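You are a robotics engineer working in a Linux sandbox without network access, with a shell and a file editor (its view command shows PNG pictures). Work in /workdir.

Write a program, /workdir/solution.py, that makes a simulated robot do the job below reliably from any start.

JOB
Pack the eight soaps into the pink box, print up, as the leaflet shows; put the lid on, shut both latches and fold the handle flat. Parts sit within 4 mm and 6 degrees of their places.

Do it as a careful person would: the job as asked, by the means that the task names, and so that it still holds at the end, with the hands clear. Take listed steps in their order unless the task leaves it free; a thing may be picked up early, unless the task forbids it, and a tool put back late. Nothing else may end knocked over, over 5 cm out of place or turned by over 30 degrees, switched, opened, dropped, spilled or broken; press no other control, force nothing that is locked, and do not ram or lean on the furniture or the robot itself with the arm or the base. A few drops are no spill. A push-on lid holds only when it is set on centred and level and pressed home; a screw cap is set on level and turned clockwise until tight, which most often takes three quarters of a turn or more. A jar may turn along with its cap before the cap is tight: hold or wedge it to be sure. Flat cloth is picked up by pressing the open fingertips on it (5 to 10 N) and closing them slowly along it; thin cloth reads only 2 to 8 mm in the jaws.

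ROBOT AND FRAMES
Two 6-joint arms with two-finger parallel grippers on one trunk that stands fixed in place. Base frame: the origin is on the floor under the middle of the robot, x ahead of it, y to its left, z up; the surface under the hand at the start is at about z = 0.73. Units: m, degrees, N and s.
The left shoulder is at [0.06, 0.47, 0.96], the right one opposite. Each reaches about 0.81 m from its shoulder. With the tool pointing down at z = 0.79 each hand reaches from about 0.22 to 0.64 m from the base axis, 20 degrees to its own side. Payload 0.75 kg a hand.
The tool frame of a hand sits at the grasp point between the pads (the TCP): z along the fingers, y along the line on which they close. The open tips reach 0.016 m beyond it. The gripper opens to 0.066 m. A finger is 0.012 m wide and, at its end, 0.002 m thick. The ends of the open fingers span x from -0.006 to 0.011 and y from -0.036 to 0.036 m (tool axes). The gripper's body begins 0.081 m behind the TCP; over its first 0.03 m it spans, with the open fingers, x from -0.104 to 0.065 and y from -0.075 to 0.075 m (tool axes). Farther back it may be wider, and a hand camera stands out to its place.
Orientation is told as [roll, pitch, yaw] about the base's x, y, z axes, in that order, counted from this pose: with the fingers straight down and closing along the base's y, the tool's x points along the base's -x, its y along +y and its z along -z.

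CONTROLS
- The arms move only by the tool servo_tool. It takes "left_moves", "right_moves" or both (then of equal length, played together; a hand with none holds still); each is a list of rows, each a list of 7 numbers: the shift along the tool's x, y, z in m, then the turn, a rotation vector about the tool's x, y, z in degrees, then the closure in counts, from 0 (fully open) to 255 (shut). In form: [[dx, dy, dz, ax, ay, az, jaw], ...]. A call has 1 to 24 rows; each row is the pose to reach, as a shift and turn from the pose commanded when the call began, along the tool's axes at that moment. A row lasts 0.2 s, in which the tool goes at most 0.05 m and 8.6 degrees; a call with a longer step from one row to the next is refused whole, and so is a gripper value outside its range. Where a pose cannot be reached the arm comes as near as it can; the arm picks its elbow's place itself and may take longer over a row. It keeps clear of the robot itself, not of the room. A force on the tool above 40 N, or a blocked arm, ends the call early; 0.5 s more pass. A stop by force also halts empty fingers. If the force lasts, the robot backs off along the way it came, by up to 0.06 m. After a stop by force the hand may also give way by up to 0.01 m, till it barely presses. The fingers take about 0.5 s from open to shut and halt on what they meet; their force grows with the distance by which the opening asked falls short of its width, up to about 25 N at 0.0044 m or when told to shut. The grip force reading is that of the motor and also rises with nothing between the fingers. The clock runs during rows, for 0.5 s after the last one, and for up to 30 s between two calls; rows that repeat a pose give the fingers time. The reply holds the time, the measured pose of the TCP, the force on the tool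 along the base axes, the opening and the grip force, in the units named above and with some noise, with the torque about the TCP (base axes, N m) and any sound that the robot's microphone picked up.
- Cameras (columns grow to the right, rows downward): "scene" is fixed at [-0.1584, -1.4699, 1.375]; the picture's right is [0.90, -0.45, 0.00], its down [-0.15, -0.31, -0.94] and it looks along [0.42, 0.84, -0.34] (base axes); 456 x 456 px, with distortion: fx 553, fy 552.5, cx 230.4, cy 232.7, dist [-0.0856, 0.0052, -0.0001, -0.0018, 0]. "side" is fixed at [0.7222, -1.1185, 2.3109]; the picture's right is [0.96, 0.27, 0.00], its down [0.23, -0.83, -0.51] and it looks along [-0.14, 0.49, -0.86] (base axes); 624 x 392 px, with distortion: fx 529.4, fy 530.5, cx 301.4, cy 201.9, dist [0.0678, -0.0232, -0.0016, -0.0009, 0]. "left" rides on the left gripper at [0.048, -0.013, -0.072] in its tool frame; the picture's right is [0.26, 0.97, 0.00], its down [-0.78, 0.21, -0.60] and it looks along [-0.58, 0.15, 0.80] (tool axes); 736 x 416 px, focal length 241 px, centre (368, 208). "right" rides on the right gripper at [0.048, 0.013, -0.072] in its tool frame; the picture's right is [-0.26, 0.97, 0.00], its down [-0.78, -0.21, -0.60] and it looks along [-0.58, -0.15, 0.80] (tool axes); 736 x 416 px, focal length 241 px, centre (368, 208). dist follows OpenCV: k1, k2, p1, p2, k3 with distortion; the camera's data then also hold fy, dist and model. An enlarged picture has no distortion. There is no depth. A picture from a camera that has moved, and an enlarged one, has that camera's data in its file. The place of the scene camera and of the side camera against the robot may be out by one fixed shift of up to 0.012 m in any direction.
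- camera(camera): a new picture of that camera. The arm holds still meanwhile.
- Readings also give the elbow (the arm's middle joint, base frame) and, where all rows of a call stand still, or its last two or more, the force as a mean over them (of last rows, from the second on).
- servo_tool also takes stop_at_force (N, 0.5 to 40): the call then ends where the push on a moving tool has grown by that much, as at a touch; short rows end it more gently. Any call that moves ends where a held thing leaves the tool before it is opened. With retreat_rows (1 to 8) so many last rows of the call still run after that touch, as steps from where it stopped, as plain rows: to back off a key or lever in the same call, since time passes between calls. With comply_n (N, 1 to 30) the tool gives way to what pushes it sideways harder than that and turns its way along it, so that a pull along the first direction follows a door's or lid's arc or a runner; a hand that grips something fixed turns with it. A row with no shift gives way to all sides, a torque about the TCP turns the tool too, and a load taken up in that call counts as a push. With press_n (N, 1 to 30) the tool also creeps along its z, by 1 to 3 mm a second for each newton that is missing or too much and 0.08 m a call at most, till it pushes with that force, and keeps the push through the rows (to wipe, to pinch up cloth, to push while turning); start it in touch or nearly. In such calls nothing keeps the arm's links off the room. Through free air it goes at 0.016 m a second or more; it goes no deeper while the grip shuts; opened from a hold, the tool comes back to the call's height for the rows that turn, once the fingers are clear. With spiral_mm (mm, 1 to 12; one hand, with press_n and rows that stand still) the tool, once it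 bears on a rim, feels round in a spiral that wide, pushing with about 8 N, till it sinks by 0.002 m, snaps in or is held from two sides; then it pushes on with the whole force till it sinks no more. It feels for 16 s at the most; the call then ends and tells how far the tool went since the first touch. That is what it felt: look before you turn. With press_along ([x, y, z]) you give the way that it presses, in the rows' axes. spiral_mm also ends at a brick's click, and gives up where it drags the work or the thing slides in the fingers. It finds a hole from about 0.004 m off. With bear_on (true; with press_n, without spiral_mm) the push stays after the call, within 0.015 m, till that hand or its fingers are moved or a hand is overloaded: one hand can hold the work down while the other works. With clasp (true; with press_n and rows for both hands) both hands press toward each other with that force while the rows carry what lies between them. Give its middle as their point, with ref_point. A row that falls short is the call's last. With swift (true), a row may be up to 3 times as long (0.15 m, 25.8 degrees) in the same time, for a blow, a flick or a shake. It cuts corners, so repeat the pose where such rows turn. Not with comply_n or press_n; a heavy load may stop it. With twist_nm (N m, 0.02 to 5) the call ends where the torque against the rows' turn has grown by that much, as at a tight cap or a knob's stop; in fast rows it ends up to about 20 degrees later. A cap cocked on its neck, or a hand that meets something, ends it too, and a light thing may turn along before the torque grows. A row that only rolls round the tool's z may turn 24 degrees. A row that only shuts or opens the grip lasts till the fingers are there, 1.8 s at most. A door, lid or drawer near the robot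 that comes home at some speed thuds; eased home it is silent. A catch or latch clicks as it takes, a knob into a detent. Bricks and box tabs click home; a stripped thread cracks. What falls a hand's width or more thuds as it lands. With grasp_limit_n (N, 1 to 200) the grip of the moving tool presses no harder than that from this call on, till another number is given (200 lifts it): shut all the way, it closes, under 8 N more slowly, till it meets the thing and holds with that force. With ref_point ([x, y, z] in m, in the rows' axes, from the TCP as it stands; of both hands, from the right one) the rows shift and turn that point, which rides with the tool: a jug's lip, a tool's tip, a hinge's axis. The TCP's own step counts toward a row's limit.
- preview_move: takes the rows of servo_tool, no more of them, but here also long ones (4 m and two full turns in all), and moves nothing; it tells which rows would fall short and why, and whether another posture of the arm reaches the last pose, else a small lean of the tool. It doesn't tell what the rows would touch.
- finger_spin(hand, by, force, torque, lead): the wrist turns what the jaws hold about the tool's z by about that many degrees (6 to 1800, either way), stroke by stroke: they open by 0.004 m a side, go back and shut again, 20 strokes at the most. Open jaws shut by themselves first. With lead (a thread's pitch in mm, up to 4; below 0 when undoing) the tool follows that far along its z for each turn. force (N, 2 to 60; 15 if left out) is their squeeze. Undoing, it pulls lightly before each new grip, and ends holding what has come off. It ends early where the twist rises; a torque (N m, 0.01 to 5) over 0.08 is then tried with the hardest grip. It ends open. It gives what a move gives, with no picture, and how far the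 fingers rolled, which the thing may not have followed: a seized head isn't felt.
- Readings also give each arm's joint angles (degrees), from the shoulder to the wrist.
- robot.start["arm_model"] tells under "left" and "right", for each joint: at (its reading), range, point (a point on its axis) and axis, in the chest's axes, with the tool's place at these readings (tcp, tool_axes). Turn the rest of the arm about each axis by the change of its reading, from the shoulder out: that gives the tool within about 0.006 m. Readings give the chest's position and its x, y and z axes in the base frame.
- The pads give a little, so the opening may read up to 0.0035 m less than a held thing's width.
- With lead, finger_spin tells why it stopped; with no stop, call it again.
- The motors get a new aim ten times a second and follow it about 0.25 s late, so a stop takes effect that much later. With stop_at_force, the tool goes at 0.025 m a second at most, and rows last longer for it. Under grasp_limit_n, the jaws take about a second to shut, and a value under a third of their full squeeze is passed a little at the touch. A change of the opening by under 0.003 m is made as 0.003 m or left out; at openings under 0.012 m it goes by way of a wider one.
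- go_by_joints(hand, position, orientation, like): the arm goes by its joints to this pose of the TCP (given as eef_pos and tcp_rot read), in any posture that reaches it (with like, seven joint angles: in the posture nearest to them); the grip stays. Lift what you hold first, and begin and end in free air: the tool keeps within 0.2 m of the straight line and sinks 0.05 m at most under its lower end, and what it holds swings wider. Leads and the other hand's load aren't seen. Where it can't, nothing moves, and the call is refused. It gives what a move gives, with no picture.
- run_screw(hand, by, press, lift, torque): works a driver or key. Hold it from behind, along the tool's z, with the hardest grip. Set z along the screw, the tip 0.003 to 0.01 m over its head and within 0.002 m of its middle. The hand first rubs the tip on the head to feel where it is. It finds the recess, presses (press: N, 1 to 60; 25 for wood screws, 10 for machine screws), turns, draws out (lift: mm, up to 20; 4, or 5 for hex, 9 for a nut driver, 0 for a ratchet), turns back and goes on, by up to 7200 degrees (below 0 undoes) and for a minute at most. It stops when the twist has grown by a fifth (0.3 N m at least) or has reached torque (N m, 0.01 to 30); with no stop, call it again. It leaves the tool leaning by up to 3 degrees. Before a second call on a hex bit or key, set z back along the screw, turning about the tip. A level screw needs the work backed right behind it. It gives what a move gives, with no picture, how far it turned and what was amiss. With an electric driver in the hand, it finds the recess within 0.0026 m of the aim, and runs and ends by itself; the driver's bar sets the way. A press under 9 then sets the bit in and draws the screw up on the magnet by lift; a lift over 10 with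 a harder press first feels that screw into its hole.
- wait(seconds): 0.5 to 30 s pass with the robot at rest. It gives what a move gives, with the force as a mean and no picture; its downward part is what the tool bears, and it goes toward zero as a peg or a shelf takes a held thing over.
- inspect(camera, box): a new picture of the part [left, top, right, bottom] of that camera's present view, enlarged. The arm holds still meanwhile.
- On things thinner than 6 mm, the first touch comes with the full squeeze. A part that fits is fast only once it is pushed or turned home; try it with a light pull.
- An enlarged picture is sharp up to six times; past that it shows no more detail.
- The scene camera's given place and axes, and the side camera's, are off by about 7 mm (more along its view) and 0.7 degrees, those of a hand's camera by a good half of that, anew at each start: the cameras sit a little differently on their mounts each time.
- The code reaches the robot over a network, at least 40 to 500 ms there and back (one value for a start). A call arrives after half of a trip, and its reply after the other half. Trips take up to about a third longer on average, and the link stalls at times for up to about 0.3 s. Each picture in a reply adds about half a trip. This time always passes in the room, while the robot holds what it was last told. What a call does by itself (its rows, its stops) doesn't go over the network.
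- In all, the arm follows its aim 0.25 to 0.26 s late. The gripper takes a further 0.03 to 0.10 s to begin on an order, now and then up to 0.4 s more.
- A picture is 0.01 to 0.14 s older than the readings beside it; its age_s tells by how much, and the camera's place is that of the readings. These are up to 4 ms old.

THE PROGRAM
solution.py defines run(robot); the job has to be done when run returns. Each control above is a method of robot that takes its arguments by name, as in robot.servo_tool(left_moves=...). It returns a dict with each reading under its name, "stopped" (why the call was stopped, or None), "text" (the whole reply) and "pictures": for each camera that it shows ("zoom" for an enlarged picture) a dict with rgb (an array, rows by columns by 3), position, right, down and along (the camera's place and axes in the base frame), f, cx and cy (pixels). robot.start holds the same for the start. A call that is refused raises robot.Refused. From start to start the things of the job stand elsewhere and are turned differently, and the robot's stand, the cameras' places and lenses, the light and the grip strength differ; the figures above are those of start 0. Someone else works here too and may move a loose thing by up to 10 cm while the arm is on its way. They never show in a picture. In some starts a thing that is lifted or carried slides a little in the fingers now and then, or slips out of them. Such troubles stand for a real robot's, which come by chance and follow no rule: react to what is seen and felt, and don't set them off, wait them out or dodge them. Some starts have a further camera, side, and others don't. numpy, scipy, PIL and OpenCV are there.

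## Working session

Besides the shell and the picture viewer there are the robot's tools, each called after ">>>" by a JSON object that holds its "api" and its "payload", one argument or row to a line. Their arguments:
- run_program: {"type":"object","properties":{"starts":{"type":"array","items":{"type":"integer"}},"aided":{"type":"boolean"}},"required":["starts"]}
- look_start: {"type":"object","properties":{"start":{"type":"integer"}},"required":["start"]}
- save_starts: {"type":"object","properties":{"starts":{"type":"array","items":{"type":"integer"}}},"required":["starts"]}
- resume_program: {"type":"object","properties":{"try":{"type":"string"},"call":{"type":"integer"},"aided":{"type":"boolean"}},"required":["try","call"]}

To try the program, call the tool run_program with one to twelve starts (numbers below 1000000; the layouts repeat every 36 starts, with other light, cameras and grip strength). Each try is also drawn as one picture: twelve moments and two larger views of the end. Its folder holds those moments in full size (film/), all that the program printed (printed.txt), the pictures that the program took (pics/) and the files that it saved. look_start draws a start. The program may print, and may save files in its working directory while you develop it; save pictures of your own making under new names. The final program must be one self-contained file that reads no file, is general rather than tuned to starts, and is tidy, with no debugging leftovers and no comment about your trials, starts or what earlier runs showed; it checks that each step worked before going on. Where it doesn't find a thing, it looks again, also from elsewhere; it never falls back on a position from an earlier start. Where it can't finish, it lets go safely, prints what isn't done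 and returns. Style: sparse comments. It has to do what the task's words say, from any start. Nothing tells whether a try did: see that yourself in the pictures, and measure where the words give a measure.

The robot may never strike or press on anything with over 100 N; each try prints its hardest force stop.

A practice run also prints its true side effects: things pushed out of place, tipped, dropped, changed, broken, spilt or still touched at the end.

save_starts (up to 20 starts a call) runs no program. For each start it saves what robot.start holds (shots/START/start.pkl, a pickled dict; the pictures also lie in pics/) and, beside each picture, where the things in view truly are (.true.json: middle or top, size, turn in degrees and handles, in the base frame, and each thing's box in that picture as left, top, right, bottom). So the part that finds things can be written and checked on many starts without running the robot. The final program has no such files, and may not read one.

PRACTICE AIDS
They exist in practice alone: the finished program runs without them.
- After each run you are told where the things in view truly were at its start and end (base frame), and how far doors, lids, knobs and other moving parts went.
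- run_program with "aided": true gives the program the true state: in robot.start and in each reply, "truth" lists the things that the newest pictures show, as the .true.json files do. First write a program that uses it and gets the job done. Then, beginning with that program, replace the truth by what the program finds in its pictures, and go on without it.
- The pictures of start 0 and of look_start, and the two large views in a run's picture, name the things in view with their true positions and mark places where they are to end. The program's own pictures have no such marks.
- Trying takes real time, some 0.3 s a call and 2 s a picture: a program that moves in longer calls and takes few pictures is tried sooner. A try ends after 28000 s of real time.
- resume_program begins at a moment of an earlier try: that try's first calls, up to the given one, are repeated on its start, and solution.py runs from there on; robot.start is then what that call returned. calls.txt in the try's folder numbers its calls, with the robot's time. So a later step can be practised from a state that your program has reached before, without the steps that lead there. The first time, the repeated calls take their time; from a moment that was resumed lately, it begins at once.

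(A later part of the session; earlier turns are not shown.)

```bash
cd /workdir && wc -l dev/src/*.py dev/*.py && cat dev/src/a_core.py
```

```text
   195 dev/src/a_core.py
   295 dev/src/b_vision.py
    92 dev/src/c_world.py
    64 dev/src/d_room.py
   171 dev/src/e_arm.py
   212 dev/src/f_plan.py
   218 dev/src/g_look.py
   220 dev/src/h_job.py
    13 dev/an5.py
    42 dev/base0.py
    14 dev/build.py
    36 dev/dbg.py
    24 dev/e2.py
    29 dev/e3.py
    29 dev/e4.py
    20 dev/e5.py
    19 dev/e6.py
    83 dev/fitbox.py
    97 dev/fitbox2.py
    69 dev/fitfinger.py
    29 dev/fitkin.py
    34 dev/fitleaf.py
    21 dev/fitlid.py
    88 dev/mkprint.py
    15 dev/mont.py
     8 dev/r1.py
    28 dev/reach.py
  1522 dev/sol.py
    21 dev/t_lid.py
    34 dev/t_plan.py
  3742 total
"""Pack eight soaps into the pink box, put the lid on, shut the latches, fold the handle."""
import base64
import itertools

import cv2
import numpy as np
from scipy.spatial.transform import Rotation

# ---------------------------------------------------------------- poses (4 x 4, or stacks of them)

DEG = np.pi / 180
TABLE = 0.73


def pose(p=(0, 0, 0), R=np.eye(3)):
    p, R = np.asarray(p, float), np.asarray(R)
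    T = np.zeros(np.broadcast_shapes(p.shape[:-1], R.shape[:-2]) + (4, 4))
    T[..., :3, :3], T[..., :3, 3], T[..., 3, 3] = R, p, 1
    return T


def shift(x=0.0, y=0.0, z=0.0):
    return pose(np.stack(np.broadcast_arrays(x, y, z), -1))


def turn(axis, degrees):
    c, s = np.cos(degrees * DEG), np.sin(degrees * DEG)
    i, j = ((1, 2), (2, 0), (0, 1))['xyz'.index(axis)]
    T = np.tile(np.eye(4), np.shape(c) + (1, 1))
    T[..., i, i], T[..., i, j], T[..., j, i], T[..., j, j] = c, -s, s, c
    return T


def flat(x, y, yaw, z=TABLE):
    return shift(x, y, z) @ turn('z', yaw)


def inv(T):
    R = np.swapaxes(T[..., :3, :3], -1, -2)
    return pose(-(R @ T[..., :3, 3:])[..., 0], R)


def apply(T, points):
    return np.asarray(points) @ np.swapaxes(T[..., :3, :3], -1, -2) + T[..., None, :3, 3]


def from_twist(twist):
    """Shift in m, then rotation vector in radians."""
    return pose(twist[..., :3], Rotation.from_rotvec(twist[..., 3:]).as_matrix())


def to_twist(T):
    return np.concatenate([T[..., :3, 3], Rotation.from_matrix(T[..., :3, :3]).as_rotvec()], -1)


def adjoint(T):
    R = T[:3, :3]
    return np.block([[R, np.cross(T[:3, 3], R.T).T], [np.zeros((3, 3)), R]])


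def between(A, B, parts):
    """Poses at these parts of the straight way from A to B."""
    return A @ from_twist(np.outer(parts, to_twist(inv(A) @ B)))


def yaw_of(T):
    return np.arctan2(T[..., 1, 0], T[..., 0, 0]) / DEG


def tilt_of(T):
    return np.arccos(np.clip(T[..., 2, 2], -1, 1)) / DEG


def wrap(degrees, period=360):
    return (degrees + period / 2) % period - period / 2


def norm(v):
    return np.linalg.norm(v, axis=-1)


def unit(v):
    return v / (norm(v)[..., None] + 1e-12)


def spread(metres, degrees):
    return np.array([metres] * 3 + [degrees * DEG] * 3)


def grid(*axes):
    return np.stack(np.meshgrid(*axes, indexing='ij'), -1).reshape(-1, len(axes))


# ---------------------------------------------------------------- the robot

HANDS = ('right', 'left')
SHOULDER = {'left': np.array([0.06, 0.47, 0.96]), 'right': np.array([0.06, -0.47, 0.96])}
UPPER_ARM, FOREARM, HAND = 0.3059, 0.3, 0.2
# Joints: azimuth, upper arm elevation, elbow bend, forearm roll, wrist bend, wrist roll.
JOINT_LOW = np.array([-110, 8, 6, -170, 10, -171])
JOINT_HIGH = np.array([110, 135, 150, 170, 123, 171])
DOWN = pose(R=np.diag([-1.0, 1.0, -1.0]))
TIP = shift(0.0035, 0, 0.0156)
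OPEN = 0.066


def joint_frames(hand, q):
    T, frames = pose(SHOULDER[hand]), []
    angles = np.moveaxis(q * [1, -1, 1, 1, 1, 1], -1, 0)
    for axis, angle, length in zip('zyyxyx', angles, (0, UPPER_ARM, FOREARM, 0, 0, HAND)):
        T = T @ turn(axis, angle)
        frames.append(T)
        T = T @ shift(length)
    return frames + [T @ turn('y', 90)]


def forward(hand, q):
    return joint_frames(hand, q)[-1]


def joints(hand, T):
    """Joint angles for a tool pose; beyond reach the elbow bend turns negative."""
    wrist = T[..., :3, 3] - HAND * T[..., :3, 2] - SHOULDER[hand]
    cos = (norm(wrist) ** 2 - UPPER_ARM ** 2 - FOREARM ** 2) / (2 * UPPER_ARM * FOREARM)
    bend = np.arccos(np.clip(cos, -1, 1))
    azimuth = np.arctan2(wrist[..., 1], wrist[..., 0]) / DEG
    rise = (np.arctan2(wrist[..., 2], norm(wrist[..., :2]))
            + np.arctan2(FOREARM * np.sin(bend), UPPER_ARM + FOREARM * np.cos(bend))) / DEG
    M = inv(turn('z', azimuth) @ turn('y', bend / DEG - rise)) @ T @ turn('y', -90)
    return np.stack([azimuth, rise, bend / DEG - 100 * np.maximum(cos - 1, 0),
                     np.arctan2(M[..., 1, 0], -M[..., 2, 0]) / DEG,
                     np.arccos(np.clip(M[..., 0, 0], -1, 1)) / DEG,
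                     np.arctan2(M[..., 0, 1], M[..., 0, 2]) / DEG], -1)


def joint_margin(q):
    return np.minimum(q - JOINT_LOW, JOINT_HIGH - q).min(-1)


def gravity_torques(hand, q, load):
    frames = joint_frames(hand, q)
    elbow, wrist, tool = (frames[i][..., :3, 3] for i in (2, 4, 6))
    gripper = (wrist + tool) / 2 - 0.01 * frames[6][..., :3, 0]
    torques = []
    for i, axis in ((1, 1), (2, 1), (3, 0), (4, 1)):
        masses = ((elbow, 1.0 * (i < 2)), (wrist, 1.0 * (i < 3)), (gripper, 0.9), (tool, load))
        moment = sum(mass * (place - frames[i][..., :3, 3]) for place, mass in masses)
        torques.append((np.cross(moment, [0, 0, -9.8]) * frames[i][..., :3, axis]).sum(-1))
    return np.stack(torques, -1) * [-1, 1, 1, 1]


def finger_points(gap, heights=(0, 0.01, 0.02, 0.035, 0.057, 0.067)):
    """Corners of one finger's cross-sections at these heights over its tip, in the tool frame."""
    return np.array([[x, gap / 2 + y, 0.0156 - h] for h in heights
                     for x in (-0.0011 - 0.38 * h, 0.0079 + 0.21 * h + 0.3 * max(h - 0.035, 0))
                     for y in (0.09 * h, min(0.0023 + 0.42 * h, 0.028))])


# ---------------------------------------------------------------- the things

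SOAP = {'red': np.array([0.113, 0.058, 0.035]), 'green': np.array([0.121, 0.060, 0.044]),
        'cream': np.array([0.113, 0.056, 0.030])}
MASS = {'red': 0.202, 'green': 0.28, 'cream': 0.165, 'lid': 0.2}

# The box's frame lies in the middle of its foot, the lid's in the middle of its lower edge,
# a soap's in the middle of its printed face; x runs along each. Outlines are half length,
# half width and corner radius.
BOX_HEIGHT, BOX_FLOOR, SKIRT = 0.15, 0.003, 0.0157
RIM_OUT, RIM_IN = np.array([0.1462, 0.095, 0.0384]), np.array([0.1354, 0.084, 0.0287])
FOOT_OUT, FOOT_IN = np.array([0.1157, 0.0666, 0.021]), np.array([0.1141, 0.0647, 0.019])
BRACKET = np.array([0.1606, 0.0459, 0.137])
LID_OUT = np.array([0.1513, 0.1, 0.0425])


def outline_distance(points, outline):
    q = np.abs(points[..., :2]) - outline[..., :2] + outline[..., 2:]
    return norm(np.maximum(q, 0)) + np.minimum(q.max(-1), 0) - outline[..., 2]


def outline_points(outline, z, along=18, across=8, corner=5):
    """Points and outward normals round a rounded rectangle."""
    a, b, r = outline
    angles = (np.arange(4 * corner) + 0.5) / corner * np.pi / 2
    rows = [[np.sign(c) * (a - r) + r * c, np.sign(s) * (b - r) + r * s, z, c, s, 0]
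            for c, s in zip(np.cos(angles), np.sin(angles))]
    for s in (1, -1):
        rows += [[t * (a - r), s * b, z, 0, s, 0] for t in np.linspace(-1, 1, along)]
        rows += [[s * a, t * (b - r), z, s, 0, 0] for t in np.linspace(-1, 1, across)]
    return np.hsplit(np.array(rows), 2)


def block_corners(low, high):
    return grid(*zip(low, high))
```

```bash
cd /workdir && cat dev/src/b_vision.py
```

```text
# ---------------------------------------------------------------- pictures

PRINT_CELL = 0.001
PRINTS = {kind: cv2.imdecode(np.frombuffer(base64.b64decode(text), np.uint8), 0).astype(np.float32)
          for kind, text in PRINT_PICTURES.items()}


def blur(image, sigma):
    return cv2.GaussianBlur(image, (0, 0), sigma)


def sample(image, pixels):
    maps = (pixels - 0.5).astype(np.float32).reshape(-1, pixels.shape[-2], 2)
    return cv2.remap(image, maps, None, cv2.INTER_LINEAR).reshape(pixels.shape[:-1] + image.shape[2:])


class View:
    """A hand camera's picture. Poses given to the fitting functions are in this camera's frame."""

    def __init__(self, picture, balance=1.0):
        self.rgb = blur(picture['rgb'].astype(np.float32), 0.6) * np.float32(balance)
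        self.grey = self.rgb.mean(2)
        self.f, self.centre = picture['f'], np.array([picture['cx'], picture['cy']])
        self.free = np.zeros(self.grey.shape, np.float32)
        self.free[4:-4, 4:-4] = 1

    def project(self, points):
        return points[..., :2] / np.maximum(points[..., 2:], 0.004) * self.f + self.centre

    def hide(self, points, margin=4):
        hull = cv2.convexHull(np.round(self.project(points)).astype(np.int32))
        cv2.fillConvexPoly(self.free, hull, 0)
        cv2.polylines(self.free, [hull], True, 0, 2 * margin)

    def hide_fingers(self, mount, gap):
        for side in (1, -1):
            self.hide(apply(inv(mount), finger_points(gap, (0, 0.057, 0.072, 0.086)) * [1, side, 1]))

    def rectify(self, image, T, shape, cell):
        """The x-y plane of T as a picture with x to the right and y down, and where it is seen."""
        rows, columns = ((np.arange(n) - (n - 1) / 2) * cell for n in shape)
        points = rows[:, None, None] * T[:3, 1] + columns[:, None] * T[:3, 0] + T[:3, 3]
        pixels = self.project(points)
        coarse = 0.4 * cell * self.f / max(T[2, 3], 0.05)
        seen = (sample(self.free, pixels) > 0.99) & (points[..., 2] > 0.02)
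        return sample(blur(image, coarse) if coarse > 0.6 else image, pixels), seen.astype(np.float32)


class Sighting:
    """A thing's pose in the camera frame, with the information on a twist applied before it."""

    def __init__(self, T, information, match, seen):
        self.T, self.information, self.match, self.seen = T, information, match, seen


# ---------------------------------------------------------------- colours

def ramp(value, low, high):
    return np.clip((value - low) / (high - low), 0, 1)


def redness(rgb):
    return (rgb[..., 0] - rgb[..., 1]) / (rgb[..., 0] + rgb[..., 1] + 10)


def yellowness(rgb):
    return (rgb[..., 1] - rgb[..., 2]) / (rgb[..., 1] + rgb[..., 2] + 10)


def pinkness(rgb):
    return np.exp(-((redness(rgb) - 0.15) / 0.095) ** 4)


def colour_map(view, kind):
    red, yellow = redness(view.rgb), yellowness(view.rgb)
    if kind == 'red':
        return ramp(red, 0.2, 0.33)
    if kind == 'green':
        return ramp(-red, 0.03, 0.08) * ramp(yellow, 0.04, 0.12)
    if kind == 'box':
        return pinkness(view.rgb) * ramp(-yellow, -0.08, -0.04)
    level = np.percentile(view.grey[view.free > 0], 35)
    bright = ramp(view.grey / level, 1.1, 1.4) * ramp(-np.abs(red), -0.09, -0.06)
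    return bright * ramp(yellow, 0.01, 0.045) if kind == 'cream' else bright


def find_blobs(view, camera, kind, half, z, count, margin=0.012, cell=0.005):
    """Likely places (x, y, yaw) of a rectangle of this colour at height z, best first."""
    middle = np.array([0.55, -0.22])
    shape = (int(1.6 / cell) | 1, int(0.9 / cell) | 1)
    colour, seen = view.rectify(colour_map(view, kind), inv(camera) @ shift(*middle, z), shape, cell)
    colour = (colour - 0.4) * seen
    n = int((norm(half) + margin) / cell) + 1
    cells = grid(*[np.arange(-n, n + 1) * cell] * 2)[:, ::-1]
    yaws, scores = np.arange(0, 180, 7.5), []
    for yaw in yaws:
        outside = (np.abs(cells @ turn('z', yaw)[:2, :2]) - half).max(1).reshape(2 * n + 1, -1)
        kernel = np.where(outside < 0, 1, -0.5 * (outside < margin)) / (outside < 0).sum()
        scores.append(cv2.filter2D(colour, -1, kernel.astype(np.float32), borderType=cv2.BORDER_CONSTANT))
    best, turns, found = np.max(scores, 0), np.argmax(scores, 0), []
    while len(found) < count and best.max() > 0.15:
        row, column = np.unravel_index(best.argmax(), shape)
        place = middle + (np.array([column, row]) - (np.array(shape[::-1]) - 1) / 2) * cell
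        found.append((*place, yaws[turns[row, column]]))
        cv2.circle(best, (int(column), int(row)), int(1.8 * half[1] / cell), 0, -1)
    return found


# ---------------------------------------------------------------- soaps, by their print

def print_detail(patch, seen, sigma):
    def mean(image, s):
        return blur(image * seen, s) / (blur(seen, s) + 1e-3)

    detail = mean(patch, sigma) - mean(patch, 3.5 * sigma)
    energy = mean(detail ** 2, 9)
    return detail / np.sqrt(energy + 0.3 * energy[seen > 0].mean() + 1e-3)


def search_print(view, kind, T, reach, turns):
    """The poses near T at which the print fits best, one for each turn, best first."""
    cell = 2 * PRINT_CELL
    model = cv2.resize(PRINTS[kind], None, fx=0.5, fy=0.5, interpolation=cv2.INTER_AREA)
    model = print_detail(model, np.ones_like(model), 0.9)
    n, found = int(reach / cell), []
    for angle in turns:
        turned = T @ turn('z', angle)
        patch, seen = view.rectify(view.grey, turned, np.add(model.shape, 2 * n), cell)
        if seen.sum() > 0.25 * model.size:
            scores = cv2.matchTemplate(print_detail(patch, seen, 0.9) * seen, model, cv2.TM_CCORR)
            _, score, _, (column, row) = cv2.minMaxLoc(scores)
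            found.append((score, turned @ shift((column - n) * cell, (row - n) * cell)))
    return [T for _, T in sorted(found, key=lambda item: -item[0])]


def fit_print(view, kind, T):
    model = PRINTS[kind]
    rows, columns = ((np.arange(n) - (n - 1) / 2) * PRINT_CELL for n in model.shape)
    points = grid(rows, columns, [0.0])[:, [1, 0, 2]]
    finest = max(0.8, 0.7 * norm(T[:3, 3]) / view.f / PRINT_CELL)
    for sigma in (2.5, 2.5, 2, 2, 1.5, 1.5, 1, 1, 0, 0, 0):
        sigma = max(sigma, finest)
        patch, seen = view.rectify(view.grey, T, model.shape, PRINT_CELL)
        weight = cv2.erode(seen, np.ones((3, 3)), borderValue=0).ravel()
        if weight.mean() < 0.2:
            return None
        wanted, got = print_detail(model, seen, sigma), print_detail(patch, seen, sigma)
        down, right = np.gradient((wanted + got) / 2, PRINT_CELL)
        ray = points - inv(T)[:3, 3]
        slope = np.c_[right.ravel(), down.ravel()]
        slope = np.c_[slope, -(slope * ray[:, :2]).sum(1) / ray[:, 2]]
        J = np.c_[slope, np.cross(points, slope)]
        error = (wanted - got).ravel()
        robust = weight / (1 + blur((wanted - got) ** 2, 2).ravel() / 0.25)
        information = J.T * robust @ J / (10 * sigma ** 2 * (error ** 2 @ robust / robust.sum() + 0.02))
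        normal = J.T * robust @ J + np.diag(spread(0.002, 1.5 if sigma > 1.8 else 4) ** -2)
        T = T @ from_twist(np.linalg.solve(normal, J.T @ (robust * error)))
    wanted, got = wanted.ravel() * weight, got.ravel() * weight
    back = adjoint(inv(T))
    return Sighting(T, back.T @ information @ back, wanted @ got / (norm(wanted) * norm(got)), weight.mean())


def see_soap(view, kind, T, reach=0.012, turns=(-8, -4, 0, 4, 8), tries=2):
    for guess in search_print(view, kind, T, reach, turns)[:tries]:
        sighting = fit_print(view, kind, guess)
        if sighting and sighting.match > 0.6:
            return sighting
    return None


# ---------------------------------------------------------------- fingers, box and lid, by their edges

def edge_pixels(view, T, points, along, outward):
    pixels = view.project(apply(T, points))
    normals = unit(view.project(apply(T, points + 1e-4 * along)) - pixels)[:, ::-1] * [1, -1]
    side = ((view.project(apply(T, points + 1e-4 * outward)) - pixels) * normals).sum(1)
    return pixels, normals * np.sign(side)[:, None]


def find_edges(view, pixels, normals, radius, rate):
    """How far along its normal the edge lies from each pixel, and how clear it is."""
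    steps = np.arange(-radius - 2, radius + 2.01, 0.5)
    line = pixels[:, None] + steps[:, None] * normals[:, None]
    tangents = (normals[:, ::-1] * [1, -1])[:, None]
    profile = np.mean([sample(view.rgb, line + k * tangents) for k in (-3, -1.5, 0, 1.5, 3)], 0)
    slope, steps, each = norm(profile[:, 5:-3] - profile[:, 3:-5]), steps[4:-4], np.arange(len(pixels))
    score = rate(profile[:, :-8], profile[:, 8:]) * np.sqrt(slope / (slope.max(1, keepdims=True) + 1e-6))
    k = np.clip((score * np.exp(-0.5 * (steps / radius) ** 2)).argmax(1), 3, len(steps) - 4)
    clear = score[each, k]
    k = k - 2 + np.argmax([slope[each, k + i] for i in range(-2, 3)], 0)
    a, b, c = (slope[each, k + i] for i in (-1, 0, 1))
    offsets = steps[k] + 0.5 * np.clip(0.5 * (a - c) / np.minimum(a - 2 * b + c, -1e-6), -1, 1)
    return offsets, clear * (sample(view.free, pixels + offsets[:, None] * normals) > 0.99)


def fit_edges(view, T, edges, radii, prior=spread(0.02, 5)):
    """edges(eye) gives the visible points, their directions along and outward, and a rating of colours."""
    moved = np.zeros(6)
    for radius in radii:
        points, along, outward, rate = edges(inv(T)[:3, 3])
        pixels, normals = edge_pixels(view, T, points, along, outward)
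        offsets, clear = find_edges(view, pixels, normals, radius, rate)
        shown = (sample(view.free, pixels) > 0.99) & (apply(T, points)[:, 2] > 0.02)
        used = shown & (clear > 0.25)
        if used.sum() < 12:
            return None
        targets, normals = (pixels + offsets[:, None] * normals)[used], normals[used]
        for _ in range(5):
            P = apply(T, points[used])
            error = ((targets - view.project(P)) * normals).sum(1)
            slope = np.c_[normals, -(normals * P[:, :2]).sum(1) / P[:, 2]] * view.f / P[:, 2:]
            J = np.c_[slope, np.cross(P, slope)]
            weight = 1 / (1 + (error / max(0.5, radius / 4 - 0.3)) ** 2)
            information = J.T * weight @ J
            step = np.linalg.solve(information + np.diag(prior ** -2.0), J.T @ (weight * error) - moved / prior ** 2)
            T, moved = from_twist(step) @ T, moved + step
    return Sighting(T, information, (np.abs(error) < 1).sum() / shown.sum(), shown.mean())


def level_edges(points, outward, rate):
    return points, np.cross([0, 0, 1], outward), outward, rate


def brighter(a, b):
    return np.log((a.sum(-1) + 10) / (b.sum(-1) + 10))


def finger_edges(gap):
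    lines = (((0.00856, 0.0023, 0.01555), (0.01587, 0.01735, -0.02), np.linspace(0.08, 0.7, 10)),
             ((0.0079, -0.0001, 0.01555), (-0.00114, -0.0001, 0.01555), np.linspace(0.3, 0.75, 5)),
             ((-0.00114, -0.0001, 0.01555), (-0.02105, 0.0054, -0.04), np.linspace(0.08, 0.9, 12)))
    points = np.vstack([a + np.outer(parts, np.subtract(b, a)) for a, b, parts in lines])
    along = np.vstack([np.tile(np.subtract(b, a), (len(parts), 1)) for a, b, parts in lines])
    one = (points + [0, gap / 2, 0], along, points - [0, 0.008, -0.015])
    both = [np.vstack([v, v * [1, -1, 1]]) for v in one]
    return lambda eye: (*both, lambda inner, outer: ramp(brighter(outer, inner), 0, 0.5))


def see_fingers(view, mount, gap):
    edges = finger_edges(gap)
    points, along, outward, _ = edges(None)
    T = inv(mount)
    normals = edge_pixels(view, T, points, along, outward)[1]
    shifts = grid(*[np.arange(-0.013, 0.0131, 0.001)] * 3)
    pixels = view.project(apply(T, points) + shifts[:, None])
    light = np.log(blur(view.grey, 1.5) + 5)
    score = np.clip(sample(light, pixels + 3 * normals) - sample(light, pixels - 3 * normals), -0.2, 0.35)
    return fit_edges(view, pose(shifts[score.sum(1).argmax()]) @ T, edges, (6, 4, 3, 3), spread(0.006, 0.3))


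def box_edges(eye):
    def ray_at(points, z):
        return points + (eye - points) * (z - points[:, 2:]) / (eye[2] - points[:, 2:] + 1e-9)

    def facing(points, outward):
        return (unit(eye - points) * outward).sum(1)

    top, opening = outline_points(RIM_OUT, BOX_HEIGHT), outline_points(RIM_IN, BOX_HEIGHT)
    skirt, foot = outline_points(RIM_OUT, BOX_HEIGHT - SKIRT), outline_points(FOOT_OUT, 0.001)
    ends = grid([1, -1], np.linspace(-0.8, 0.8, 6), [1]) * BRACKET
    bracket = ends, np.sign(ends) * [1, 0, 0]
    parts = ((opening, np.full(len(opening[0]), True)),
             (top, facing(*top) < 0),
             (skirt, (facing(*skirt) > 0.02) & (facing(*skirt) < 0.2) & (np.abs(skirt[0][:, 1]) > 0.065)),
             (foot, (facing(*foot) > 0.2) & (np.abs(foot[0][:, 1]) > 0.065)
              & (outline_distance(ray_at(foot[0], BOX_HEIGHT - SKIRT), RIM_OUT) > 0.004)),
             (bracket, (facing(*bracket) < 0) & (outline_distance(ray_at(ends, BOX_HEIGHT), RIM_OUT) > 0.003)))
    points, outward = (np.vstack([part[i][visible] for part, visible in parts]) for i in (0, 1))
    is_opening = (np.arange(len(points)) < len(opening[0]))[:, None]

    def rate(inner, outer):
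        return np.where(is_opening, pinkness(outer) * ramp(brighter(outer, inner), 0, 0.2),
                        pinkness(inner) * ramp(np.abs(redness(inner) - redness(outer)), 0, 0.1))

    return level_edges(points, outward, rate)


LID_PROFILE = np.array([[0, 0], [0, 0.0107], [0.0009, 0.0127], [0.002, 0.0135]])


def lid_edges(eye):
    points, outward = outline_points(LID_OUT, 0)
    keep = (np.abs(points[:, 1]) > 0.052)
    points, outward = points[keep], outward[keep]
    rings = points - LID_PROFILE[:, None, :1] * outward + LID_PROFILE[:, None, 1:] * [0, 0, 1]
    outermost = (((rings - eye) * outward).sum(-1) / np.maximum(eye[2] - rings[..., 2], 0.01)).argmax(0)
    return level_edges(rings[outermost, np.arange(len(points))], outward,
                       lambda inner, outer: ramp(brighter(inner, outer), 0, 0.25) * ramp(-redness(inner), -0.09, -0.05))


def see_outline(view, T, edges, radii=(12, 8, 6, 4, 3, 3)):
    sighting = fit_edges(view, T, edges, radii)
    return sighting if sighting and sighting.match > 0.5 else None
```

```bash
cd /workdir && cat dev/src/c_world.py dev/src/d_room.py dev/src/e_arm.py
```

```text
# ---------------------------------------------------------------- where things and hands truly are

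# An arm's errors: joint offsets, sag under gravity, the tool's and the shoulder's seat, and a
# part that wanders with the posture.
ERROR_SPREAD = np.r_[1.5, 2, 2, 3, 3, 3.5, 0.15, 0.3, 1.5, 1.5,
                     spread(0.003, 1), spread(0.004, 0.4), spread(0.0007, 0.15)]
ERRORS = len(ERROR_SPREAD)


def true_tool(hand, q, error, load):
    bent = q + error[..., :6]
    bent[..., 1:5] += error[..., 6:10] * (gravity_torques(hand, q, load) + [10, -4, 0, 0])
    seat = pose(SHOULDER[hand]) @ from_twist(error[..., 16:22]) @ pose(-SHOULDER[hand])
    return seat @ forward(hand, bent) @ from_twist(error[..., 10:16] + error[..., 22:])


class Thing:
    def __init__(self, kind, slots):
        self.kind, self.slots = kind, slots
        self.z = self.table_z = TABLE + (SOAP[kind][2] if kind in SOAP else 0)
        self.found = self.known = self.packed = False


class Estimate:
    """A Kalman filter over both arms' errors and the place (x, y, yaw) of each thing."""

    def __init__(self):
        self.x, self.P = np.zeros(2 * ERRORS), np.diag(np.tile(ERROR_SPREAD, 2) ** 2)
        self.slots = {hand: np.arange(ERRORS) + i * ERRORS for i, hand in enumerate(HANDS)}
        self.last_joints = {hand: np.zeros(6) for hand in HANDS}

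    def new_thing(self, kind):
        self.x, self.P = np.pad(self.x, (0, 3)), np.pad(self.P, (0, 3))
        return Thing(kind, np.arange(len(self.x) - 3, len(self.x)))

    def put(self, thing, T, z=None, doubt=(0.1, 0.1, 30)):
        self.x[thing.slots] = T[0, 3], T[1, 3], yaw_of(T)
        self.P[thing.slots] = self.P[:, thing.slots] = 0
        self.loosen(thing, doubt)
        thing.z = thing.z if z is None else z

    def loosen(self, thing, doubt):
        self.P[thing.slots, thing.slots] += np.square(doubt)

    def pose(self, thing):
        return flat(*self.x[thing.slots], thing.z)

    def tool(self, hand, q, load):
        return true_tool(hand, q, self.x[self.slots[hand]], load)

    def joints(self, hand, T, load):
        """The joint readings at which the tool truly is at T."""
        aim = T
        for _ in range(4):
            q = joints(hand, aim)
            q[..., 2] = np.maximum(q[..., 2], 1)
            aim = forward(hand, q) @ inv(self.tool(hand, q, load)) @ T
        return joints(hand, aim)

    def follow(self, hand, q):
        kept = np.exp(-norm((q - self.last_joints[hand]) / [40, 40, 40, 80, 80, 120]))
        slots = self.slots[hand][-6:]
        self.x[slots] *= kept
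        self.P[slots] *= kept
        self.P[:, slots] *= kept
        self.P[slots, slots] += (1 - kept ** 2) * ERROR_SPREAD[-6:] ** 2
        self.last_joints[hand] = q

    def update(self, thing, view, sighting, limit=35):
        """Takes in a sighting; False if it doesn't fit the thing lying level where it was."""
        slots = np.r_[self.slots[view.hand], thing.slots]
        carry = adjoint(sighting.T)
        noise = (np.linalg.inv(sighting.information + np.diag(spread(0.1, 30) ** -2))
                 + carry * spread(0.0004, 0.4 if thing.kind in SOAP else 0.1) ** 2 @ carry.T)
        x, step = self.x, 1e-5
        for _ in range(4):
            trial = x[slots] + step * np.eye(len(slots) + 1)[:, 1:]
            camera = true_tool(view.hand, view.q, trial[:, :ERRORS], view.load) @ view.mount
            miss = to_twist(sighting.T @ inv(flat(*trial[:, ERRORS:].T, thing.z)) @ camera)
            H = (miss[0] - miss[1:]).T / step
            news = miss[0] + H @ (x - self.x)[slots]
            shared = self.P[:, slots] @ H.T
            trust = np.linalg.inv(H @ shared[slots] + noise)
            x = self.x + shared @ trust @ news
        self.surprise = news @ trust @ news
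        if self.surprise > limit:
            return False
        self.x, self.P = x, self.P - shared @ trust @ shared.T
        self.P = (self.P + self.P.T) / 2
        return True


# ---------------------------------------------------------------- clearances

# Each thing as upright prisms: half length, half width, corner radius, bottom, top.
PRISMS = {kind: [(length / 2 + 0.004, width / 2, 0.002, -height, 0)] for kind, (length, width, height) in SOAP.items()}
PRISMS['lid'] = [(*LID_OUT, 0, 0.021), (0.161, 0.038, 0, 0, 0.018), (0.058, 0.005, 0, 0, 0.057)]
PRISMS['box'] = [(0.123, 0.073, 0.026, 0, 0.048), (0.134, 0.083, 0.032, 0.055, 0.13), (*RIM_OUT, 0.132, BOX_HEIGHT),
                 (0.165, 0.046, 0, 0.095, 0.14)]
PRISMS['leaflet'] = [(0.08, 0.215, 0, 0, 0.3)]
LEANING = turn('y', 27) @ shift(0.08)


def prism_points(a, b, r, bottom, top):
    ring = outline_points((a, b, r), 0, int(2 * a / 0.03) + 2, int(2 * b / 0.03) + 2, 2 if r > 0.01 else 1)[0]
    inner = grid(*(np.linspace(-c, c, int(2 * c / 0.05) + 2)[1:-1] for c in (a, b)), [bottom])
    return np.vstack([ring + [0, 0, bottom], ring + [0, 0, top], inner])


BODY = {kind: np.vstack([prism_points(*prism) for prism in prisms]) for kind, prisms in PRISMS.items()}


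def gripper_points(gap):
    # Lower edges of the finger rail and of the two cameras: x, y and height over the tips.
    edges = (((-0.018, 0.02, 0.09), (-0.018, 0.075, 0.09), 5), ((0.018, 0.02, 0.09), (0.018, 0.075, 0.09), 5),
             ((0.018, 0.075, 0.115), (-0.018, 0.075, 0.115), 2), ((0.05, 0.016, 0.089), (0.065, 0.016, 0.101), 2),
             ((0.065, 0.016, 0.115), (0.065, 0.016, 0.13), 2), ((-0.102, 0.022, 0.111), (-0.06, 0.022, 0.131), 5),
             ((-0.111, 0.022, 0.132), (-0.09, 0.022, 0.155), 2), ((0.032, 0.025, 0.14), (0.032, 0.025, 0.26), 4),
             ((-0.032, 0.025, 0.16), (-0.032, 0.025, 0.26), 3))
    body = np.vstack([np.linspace(*edge) for edge in edges]) * [1, 1, -1] + [0, 0, TIP[2, 3]]
    half = np.vstack([finger_points(gap), body])
    return np.vstack([half, half * [1, -1, 1]])


def gaps(layout, points):
    """The least distance of each cloud of points to each thing of a layout {thing: pose}."""
    result = []
    for thing, T in layout.items():
        local = apply(inv(T), points)
        least = 1.0
        for *outline, bottom, top in PRISMS[thing.kind]:
            out = outline_distance(local, np.array(outline))
            over = np.maximum(bottom - local[..., 2], local[..., 2] - top)
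            distance = np.hypot(np.maximum(out, 0), np.maximum(over, 0)) + np.minimum(np.maximum(out, over), 0)
            least = np.minimum(least, distance.min(-1))
        result.append(least)
    return np.stack(result, -1)


def wall_gap(points):
    """The least distance to the walls of each cloud of points that reaches into the box, in the box's frame."""
    height = np.minimum(points[..., 2:] / BOX_HEIGHT, 1)
    inside = -outline_distance(points, FOOT_IN + height * (RIM_IN - FOOT_IN))
    over = points[..., 2] - BOX_HEIGHT
    return np.where((inside > 0) & (over > 0), np.hypot(inside, over), np.maximum(inside, over)).min(-1)


def without(layout, *things):
    return {thing: T for thing, T in layout.items() if thing not in things}


def grip_pose(tilt, offset=0.0, depth=0.014):
    """The tool in a thing's frame: tips this far along x and under the top, pointing toward x by tilt."""
    return shift(offset, 0, -depth) @ turn('y', -tilt) @ DOWN @ inv(TIP)


# ---------------------------------------------------------------- moving an arm

class Setback(Exception):
    """A step didn't work, or found things changed."""


def camera_mount(hand):
    side = 1 if hand == 'right' else -1
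    axes = [[-0.256 * side, 0.9667, 0], [-0.7758, -0.2054 * side, -0.5966], [-0.5768, -0.1528 * side, 0.8025]]
    return pose((0.0483, 0.0129 * side, -0.0722), Rotation.from_matrix(np.transpose(axes)).as_matrix())


class Arm:
    def __init__(self, robot, hand, estimate):
        self.robot, self.hand, self.estimate = robot, hand, estimate
        self.mount, self.balance = camera_mount(hand), 1.0
        self.held, self.grasp, self.opening = None, None, OPEN
        # How far each joint's command has to lead it, going up and going down.
        self.lead = np.array([[0.2, 1.4, 0.5, 0.3, 0.3, 0.3], [-0.2, -0.8, -0.5, -0.3, -0.3, -0.3]])
        self.read(robot.start)
        self.command = self.q

    @property
    def load(self):
        return MASS[self.held.kind] if self.held else 0.0

    @property
    def tool(self):
        return self.estimate.tool(self.hand, self.q, self.load)

    def joints_for(self, T):
        return self.estimate.joints(self.hand, T, self.load)

    def points(self):
        own = gripper_points(self.gap)
        return np.vstack([own, apply(self.grasp, BODY[self.held.kind])]) if self.held else own

    def read(self, reply):
        R = Rotation.from_euler('xyz', reply[self.hand + '_tcp_rot'], degrees=True).as_matrix()
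        self.q = joints(self.hand, pose(reply[self.hand + '_eef_pos'], R @ DOWN[:3, :3]))
        self.gap, self.force = reply[self.hand + '_finger_gap'], np.array(reply[self.hand + '_contact_force'])

    def play(self, commands, **options):
        """Runs through these commanded joint angles, one a row."""
        jaw = float(np.clip(255 * (1 - self.opening / OPEN), 0, 255))
        self.heard = ''
        for first in range(0, len(commands), 24):
            part = np.array(commands[first:first + 24])
            steps = to_twist(inv(forward(self.hand, self.command)) @ forward(self.hand, part)) / spread(1, 1)
            reply = self.robot.servo_tool(**{self.hand + '_moves': [[*map(float, s), jaw] for s in steps]}, **options)
            self.read(reply)
            self.reply, self.command = reply, part[-1]
            self.heard += reply['text']
            if reply['stopped'] or np.abs(self.command - self.q).max() > 25:
                self.command = self.q
                return False
        return True

    def rows(self, corners, step):
        """Rows through these joint angles that ease in and out of each."""
        rows = []
        for a, b in zip([self.command, *corners], corners):
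            for n in itertools.count(1):
                parts = np.linspace(0, 1, n + 1)
                way = a + np.outer(0.3 * parts + 0.35 * (1 - np.cos(np.pi * parts)), b - a)
                T = forward(self.hand, way)
                moves = to_twist(inv(T[:-1]) @ T[1:])
                if norm(moves[:, :3]).max() < step and norm(moves[:, 3:]).max() < min(8, 250 * step) * DEG:
                    break
            rows += list(way[1:])
        return rows

    def go(self, way, step=0.02, learn=True):
        """Moves through these joint readings, leading each joint by what its friction takes."""
        way, commands = [self.q, *way], [self.command]
        for a, b in zip(way, way[1:]):
            lead = np.where(np.abs(b - a) > 0.06, np.where(b > a, *self.lead), commands[-1] - b)
            commands.append(b + lead)
        if not self.play(self.rows(commands[1:], step)):
            raise Setback(f'the {self.hand} arm was stopped')
        if learn:
            change = way[-1] - way[-2]
            for leads, moved in zip(self.lead, (change > 0.06, change < -0.06)):
                leads[moved] += 0.8 * (np.clip(self.command - self.q, -3, 3) - leads)[moved]

    def line(self, *targets, step=0.02, learn=False):
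        """Moves straight to each of these true poses in turn."""
        way = []
        for a, b in zip([self.tool, *targets], targets):
            count = int(norm(a[:3, 3] - b[:3, 3]) / 0.04) + 1
            way += list(self.joints_for(between(a, b, np.arange(1, count + 1) / count)))
        if joint_margin(np.array(way)).min() < -3:
            raise Setback(f'the {self.hand} arm cannot reach')
        self.go(way, step, learn)

    def miss(self, T, point=TIP):
        """How far this point of the tool is from where it would be at T, in base axes."""
        return (self.tool @ point)[:3, 3] - (T @ point)[:3, 3]

    def settle(self, T, point=TIP, across=0.0008, upright=0.003, tries=6):
        """Brings a point of the tool onto its place; the other joints make up for the sticky shoulder."""
        for _ in range(tries):
            miss, turned = self.miss(T, point), norm(to_twist(inv(T) @ self.tool)[3:]) / DEG
            if norm(miss[:2]) < across and abs(miss[2]) < upright and turned < 1.2:
                return True
            wanted = self.joints_for(T)
            at = self.estimate.tool(self.hand, wanted + np.eye(7)[:, 1:] * 0.01, self.load) @ point
            J = np.c_[at[1:, :3, 3] - at[0, :3, 3], to_twist(inv(at[0]) @ at[1:])[:, 3:]].T / 0.01
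            J /= np.array([across, across, upright, *[1.2 * DEG] * 3])[:, None]
            error, best = self.q - wanted, None
            for free in itertools.product((False, True), repeat=6):
                free, left = np.array(free), error.copy()
                if free.any():
                    left[free] = -np.linalg.lstsq(J[:, free], J[:, ~free] @ error[~free], rcond=None)[0]
                scatter = norm(J.T) * [0.05, 0.25, 0.12, 0.15, 0.12, 0.15] * free
                cost = norm(J @ left) ** 2 + norm(scatter) ** 2
                if best is None or cost < best[0]:
                    best = cost, wanted + left
            if np.abs(best[1] - self.q).max() <= 0.06:
                break
            self.go([best[1]])
        return norm(self.miss(T, point)[:2]) < 2 * across

    def raised(self, q, height):
        T = shift(z=height) @ forward(self.hand, q)
        wrist = T[:3, 3] - HAND * T[:3, 2] - SHOULDER[self.hand]
        room = np.sqrt(0.595 ** 2 - wrist[2] ** 2)
        T[:2, 3] -= unit(wrist[:2]) * max(norm(wrist[:2]) - room, 0)
        return np.clip(joints(self.hand, T), JOINT_LOW, JOINT_HIGH) if height else q

    def travel(self, T, layout):
        """Goes to T by the lowest way that clears the things of the layout."""
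        goal, points, best = self.joints_for(T), self.points(), None
        if joint_margin(goal) < -3:
            raise Setback(f'the {self.hand} arm cannot reach')
        for up, down in sorted(itertools.product((0, 0.03, 0.06, 0.1, 0.14, 0.19, 0.25), repeat=2), key=sum):
            corners = [self.q, self.raised(self.q, up), self.raised(goal, down), goal]
            way = np.vstack([np.linspace(a, b, int(np.abs(b - a).max() / 2.5) + 2) for a, b in zip(corners, corners[1:])])
            tools = self.estimate.tool(self.hand, way, self.load)
            clouds = apply(tools, points)
            room = np.c_[gaps(layout, clouds), clouds[..., 2].min(1) - TABLE]
            need = 0.025
            for end in (0, -1):
                away = norm(clouds - clouds[end])[:, ::8].max(1) - np.abs(tools[:, 2, 3] - tools[end, 2, 3])
                need = np.minimum(need, room[end] - 0.002 + 0.3 * np.maximum(away - 0.03, 0)[:, None])
            slack = (room - need).min()
            if best is None or slack > best[0]:
                best = slack, [b for a, b in zip(corners, corners[1:]) if b is not a]
            if slack >= 0:
                break
        if best[0] < -0.02:
            raise Setback(f'the {self.hand} arm finds no clear way')
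        self.go(best[1], 0.03 if self.held else 0.045)

    def fingers(self, opening, **options):
        self.opening = opening
        self.play([self.command] * 3, **options)

    def picture(self):
        for _ in range(3):
            before = self.tool
            reply = self.robot.camera(camera=self.hand)
            self.read(reply)
            if (np.abs(to_twist(inv(before) @ self.tool)) < spread(0.0007, 0.2)).all():
                break
        view = View(reply['pictures'][self.hand], self.balance)
        view.hand, view.q, view.load, view.mount = self.hand, self.q, self.load, self.mount
        self.estimate.follow(self.hand, self.q)
        return view
```

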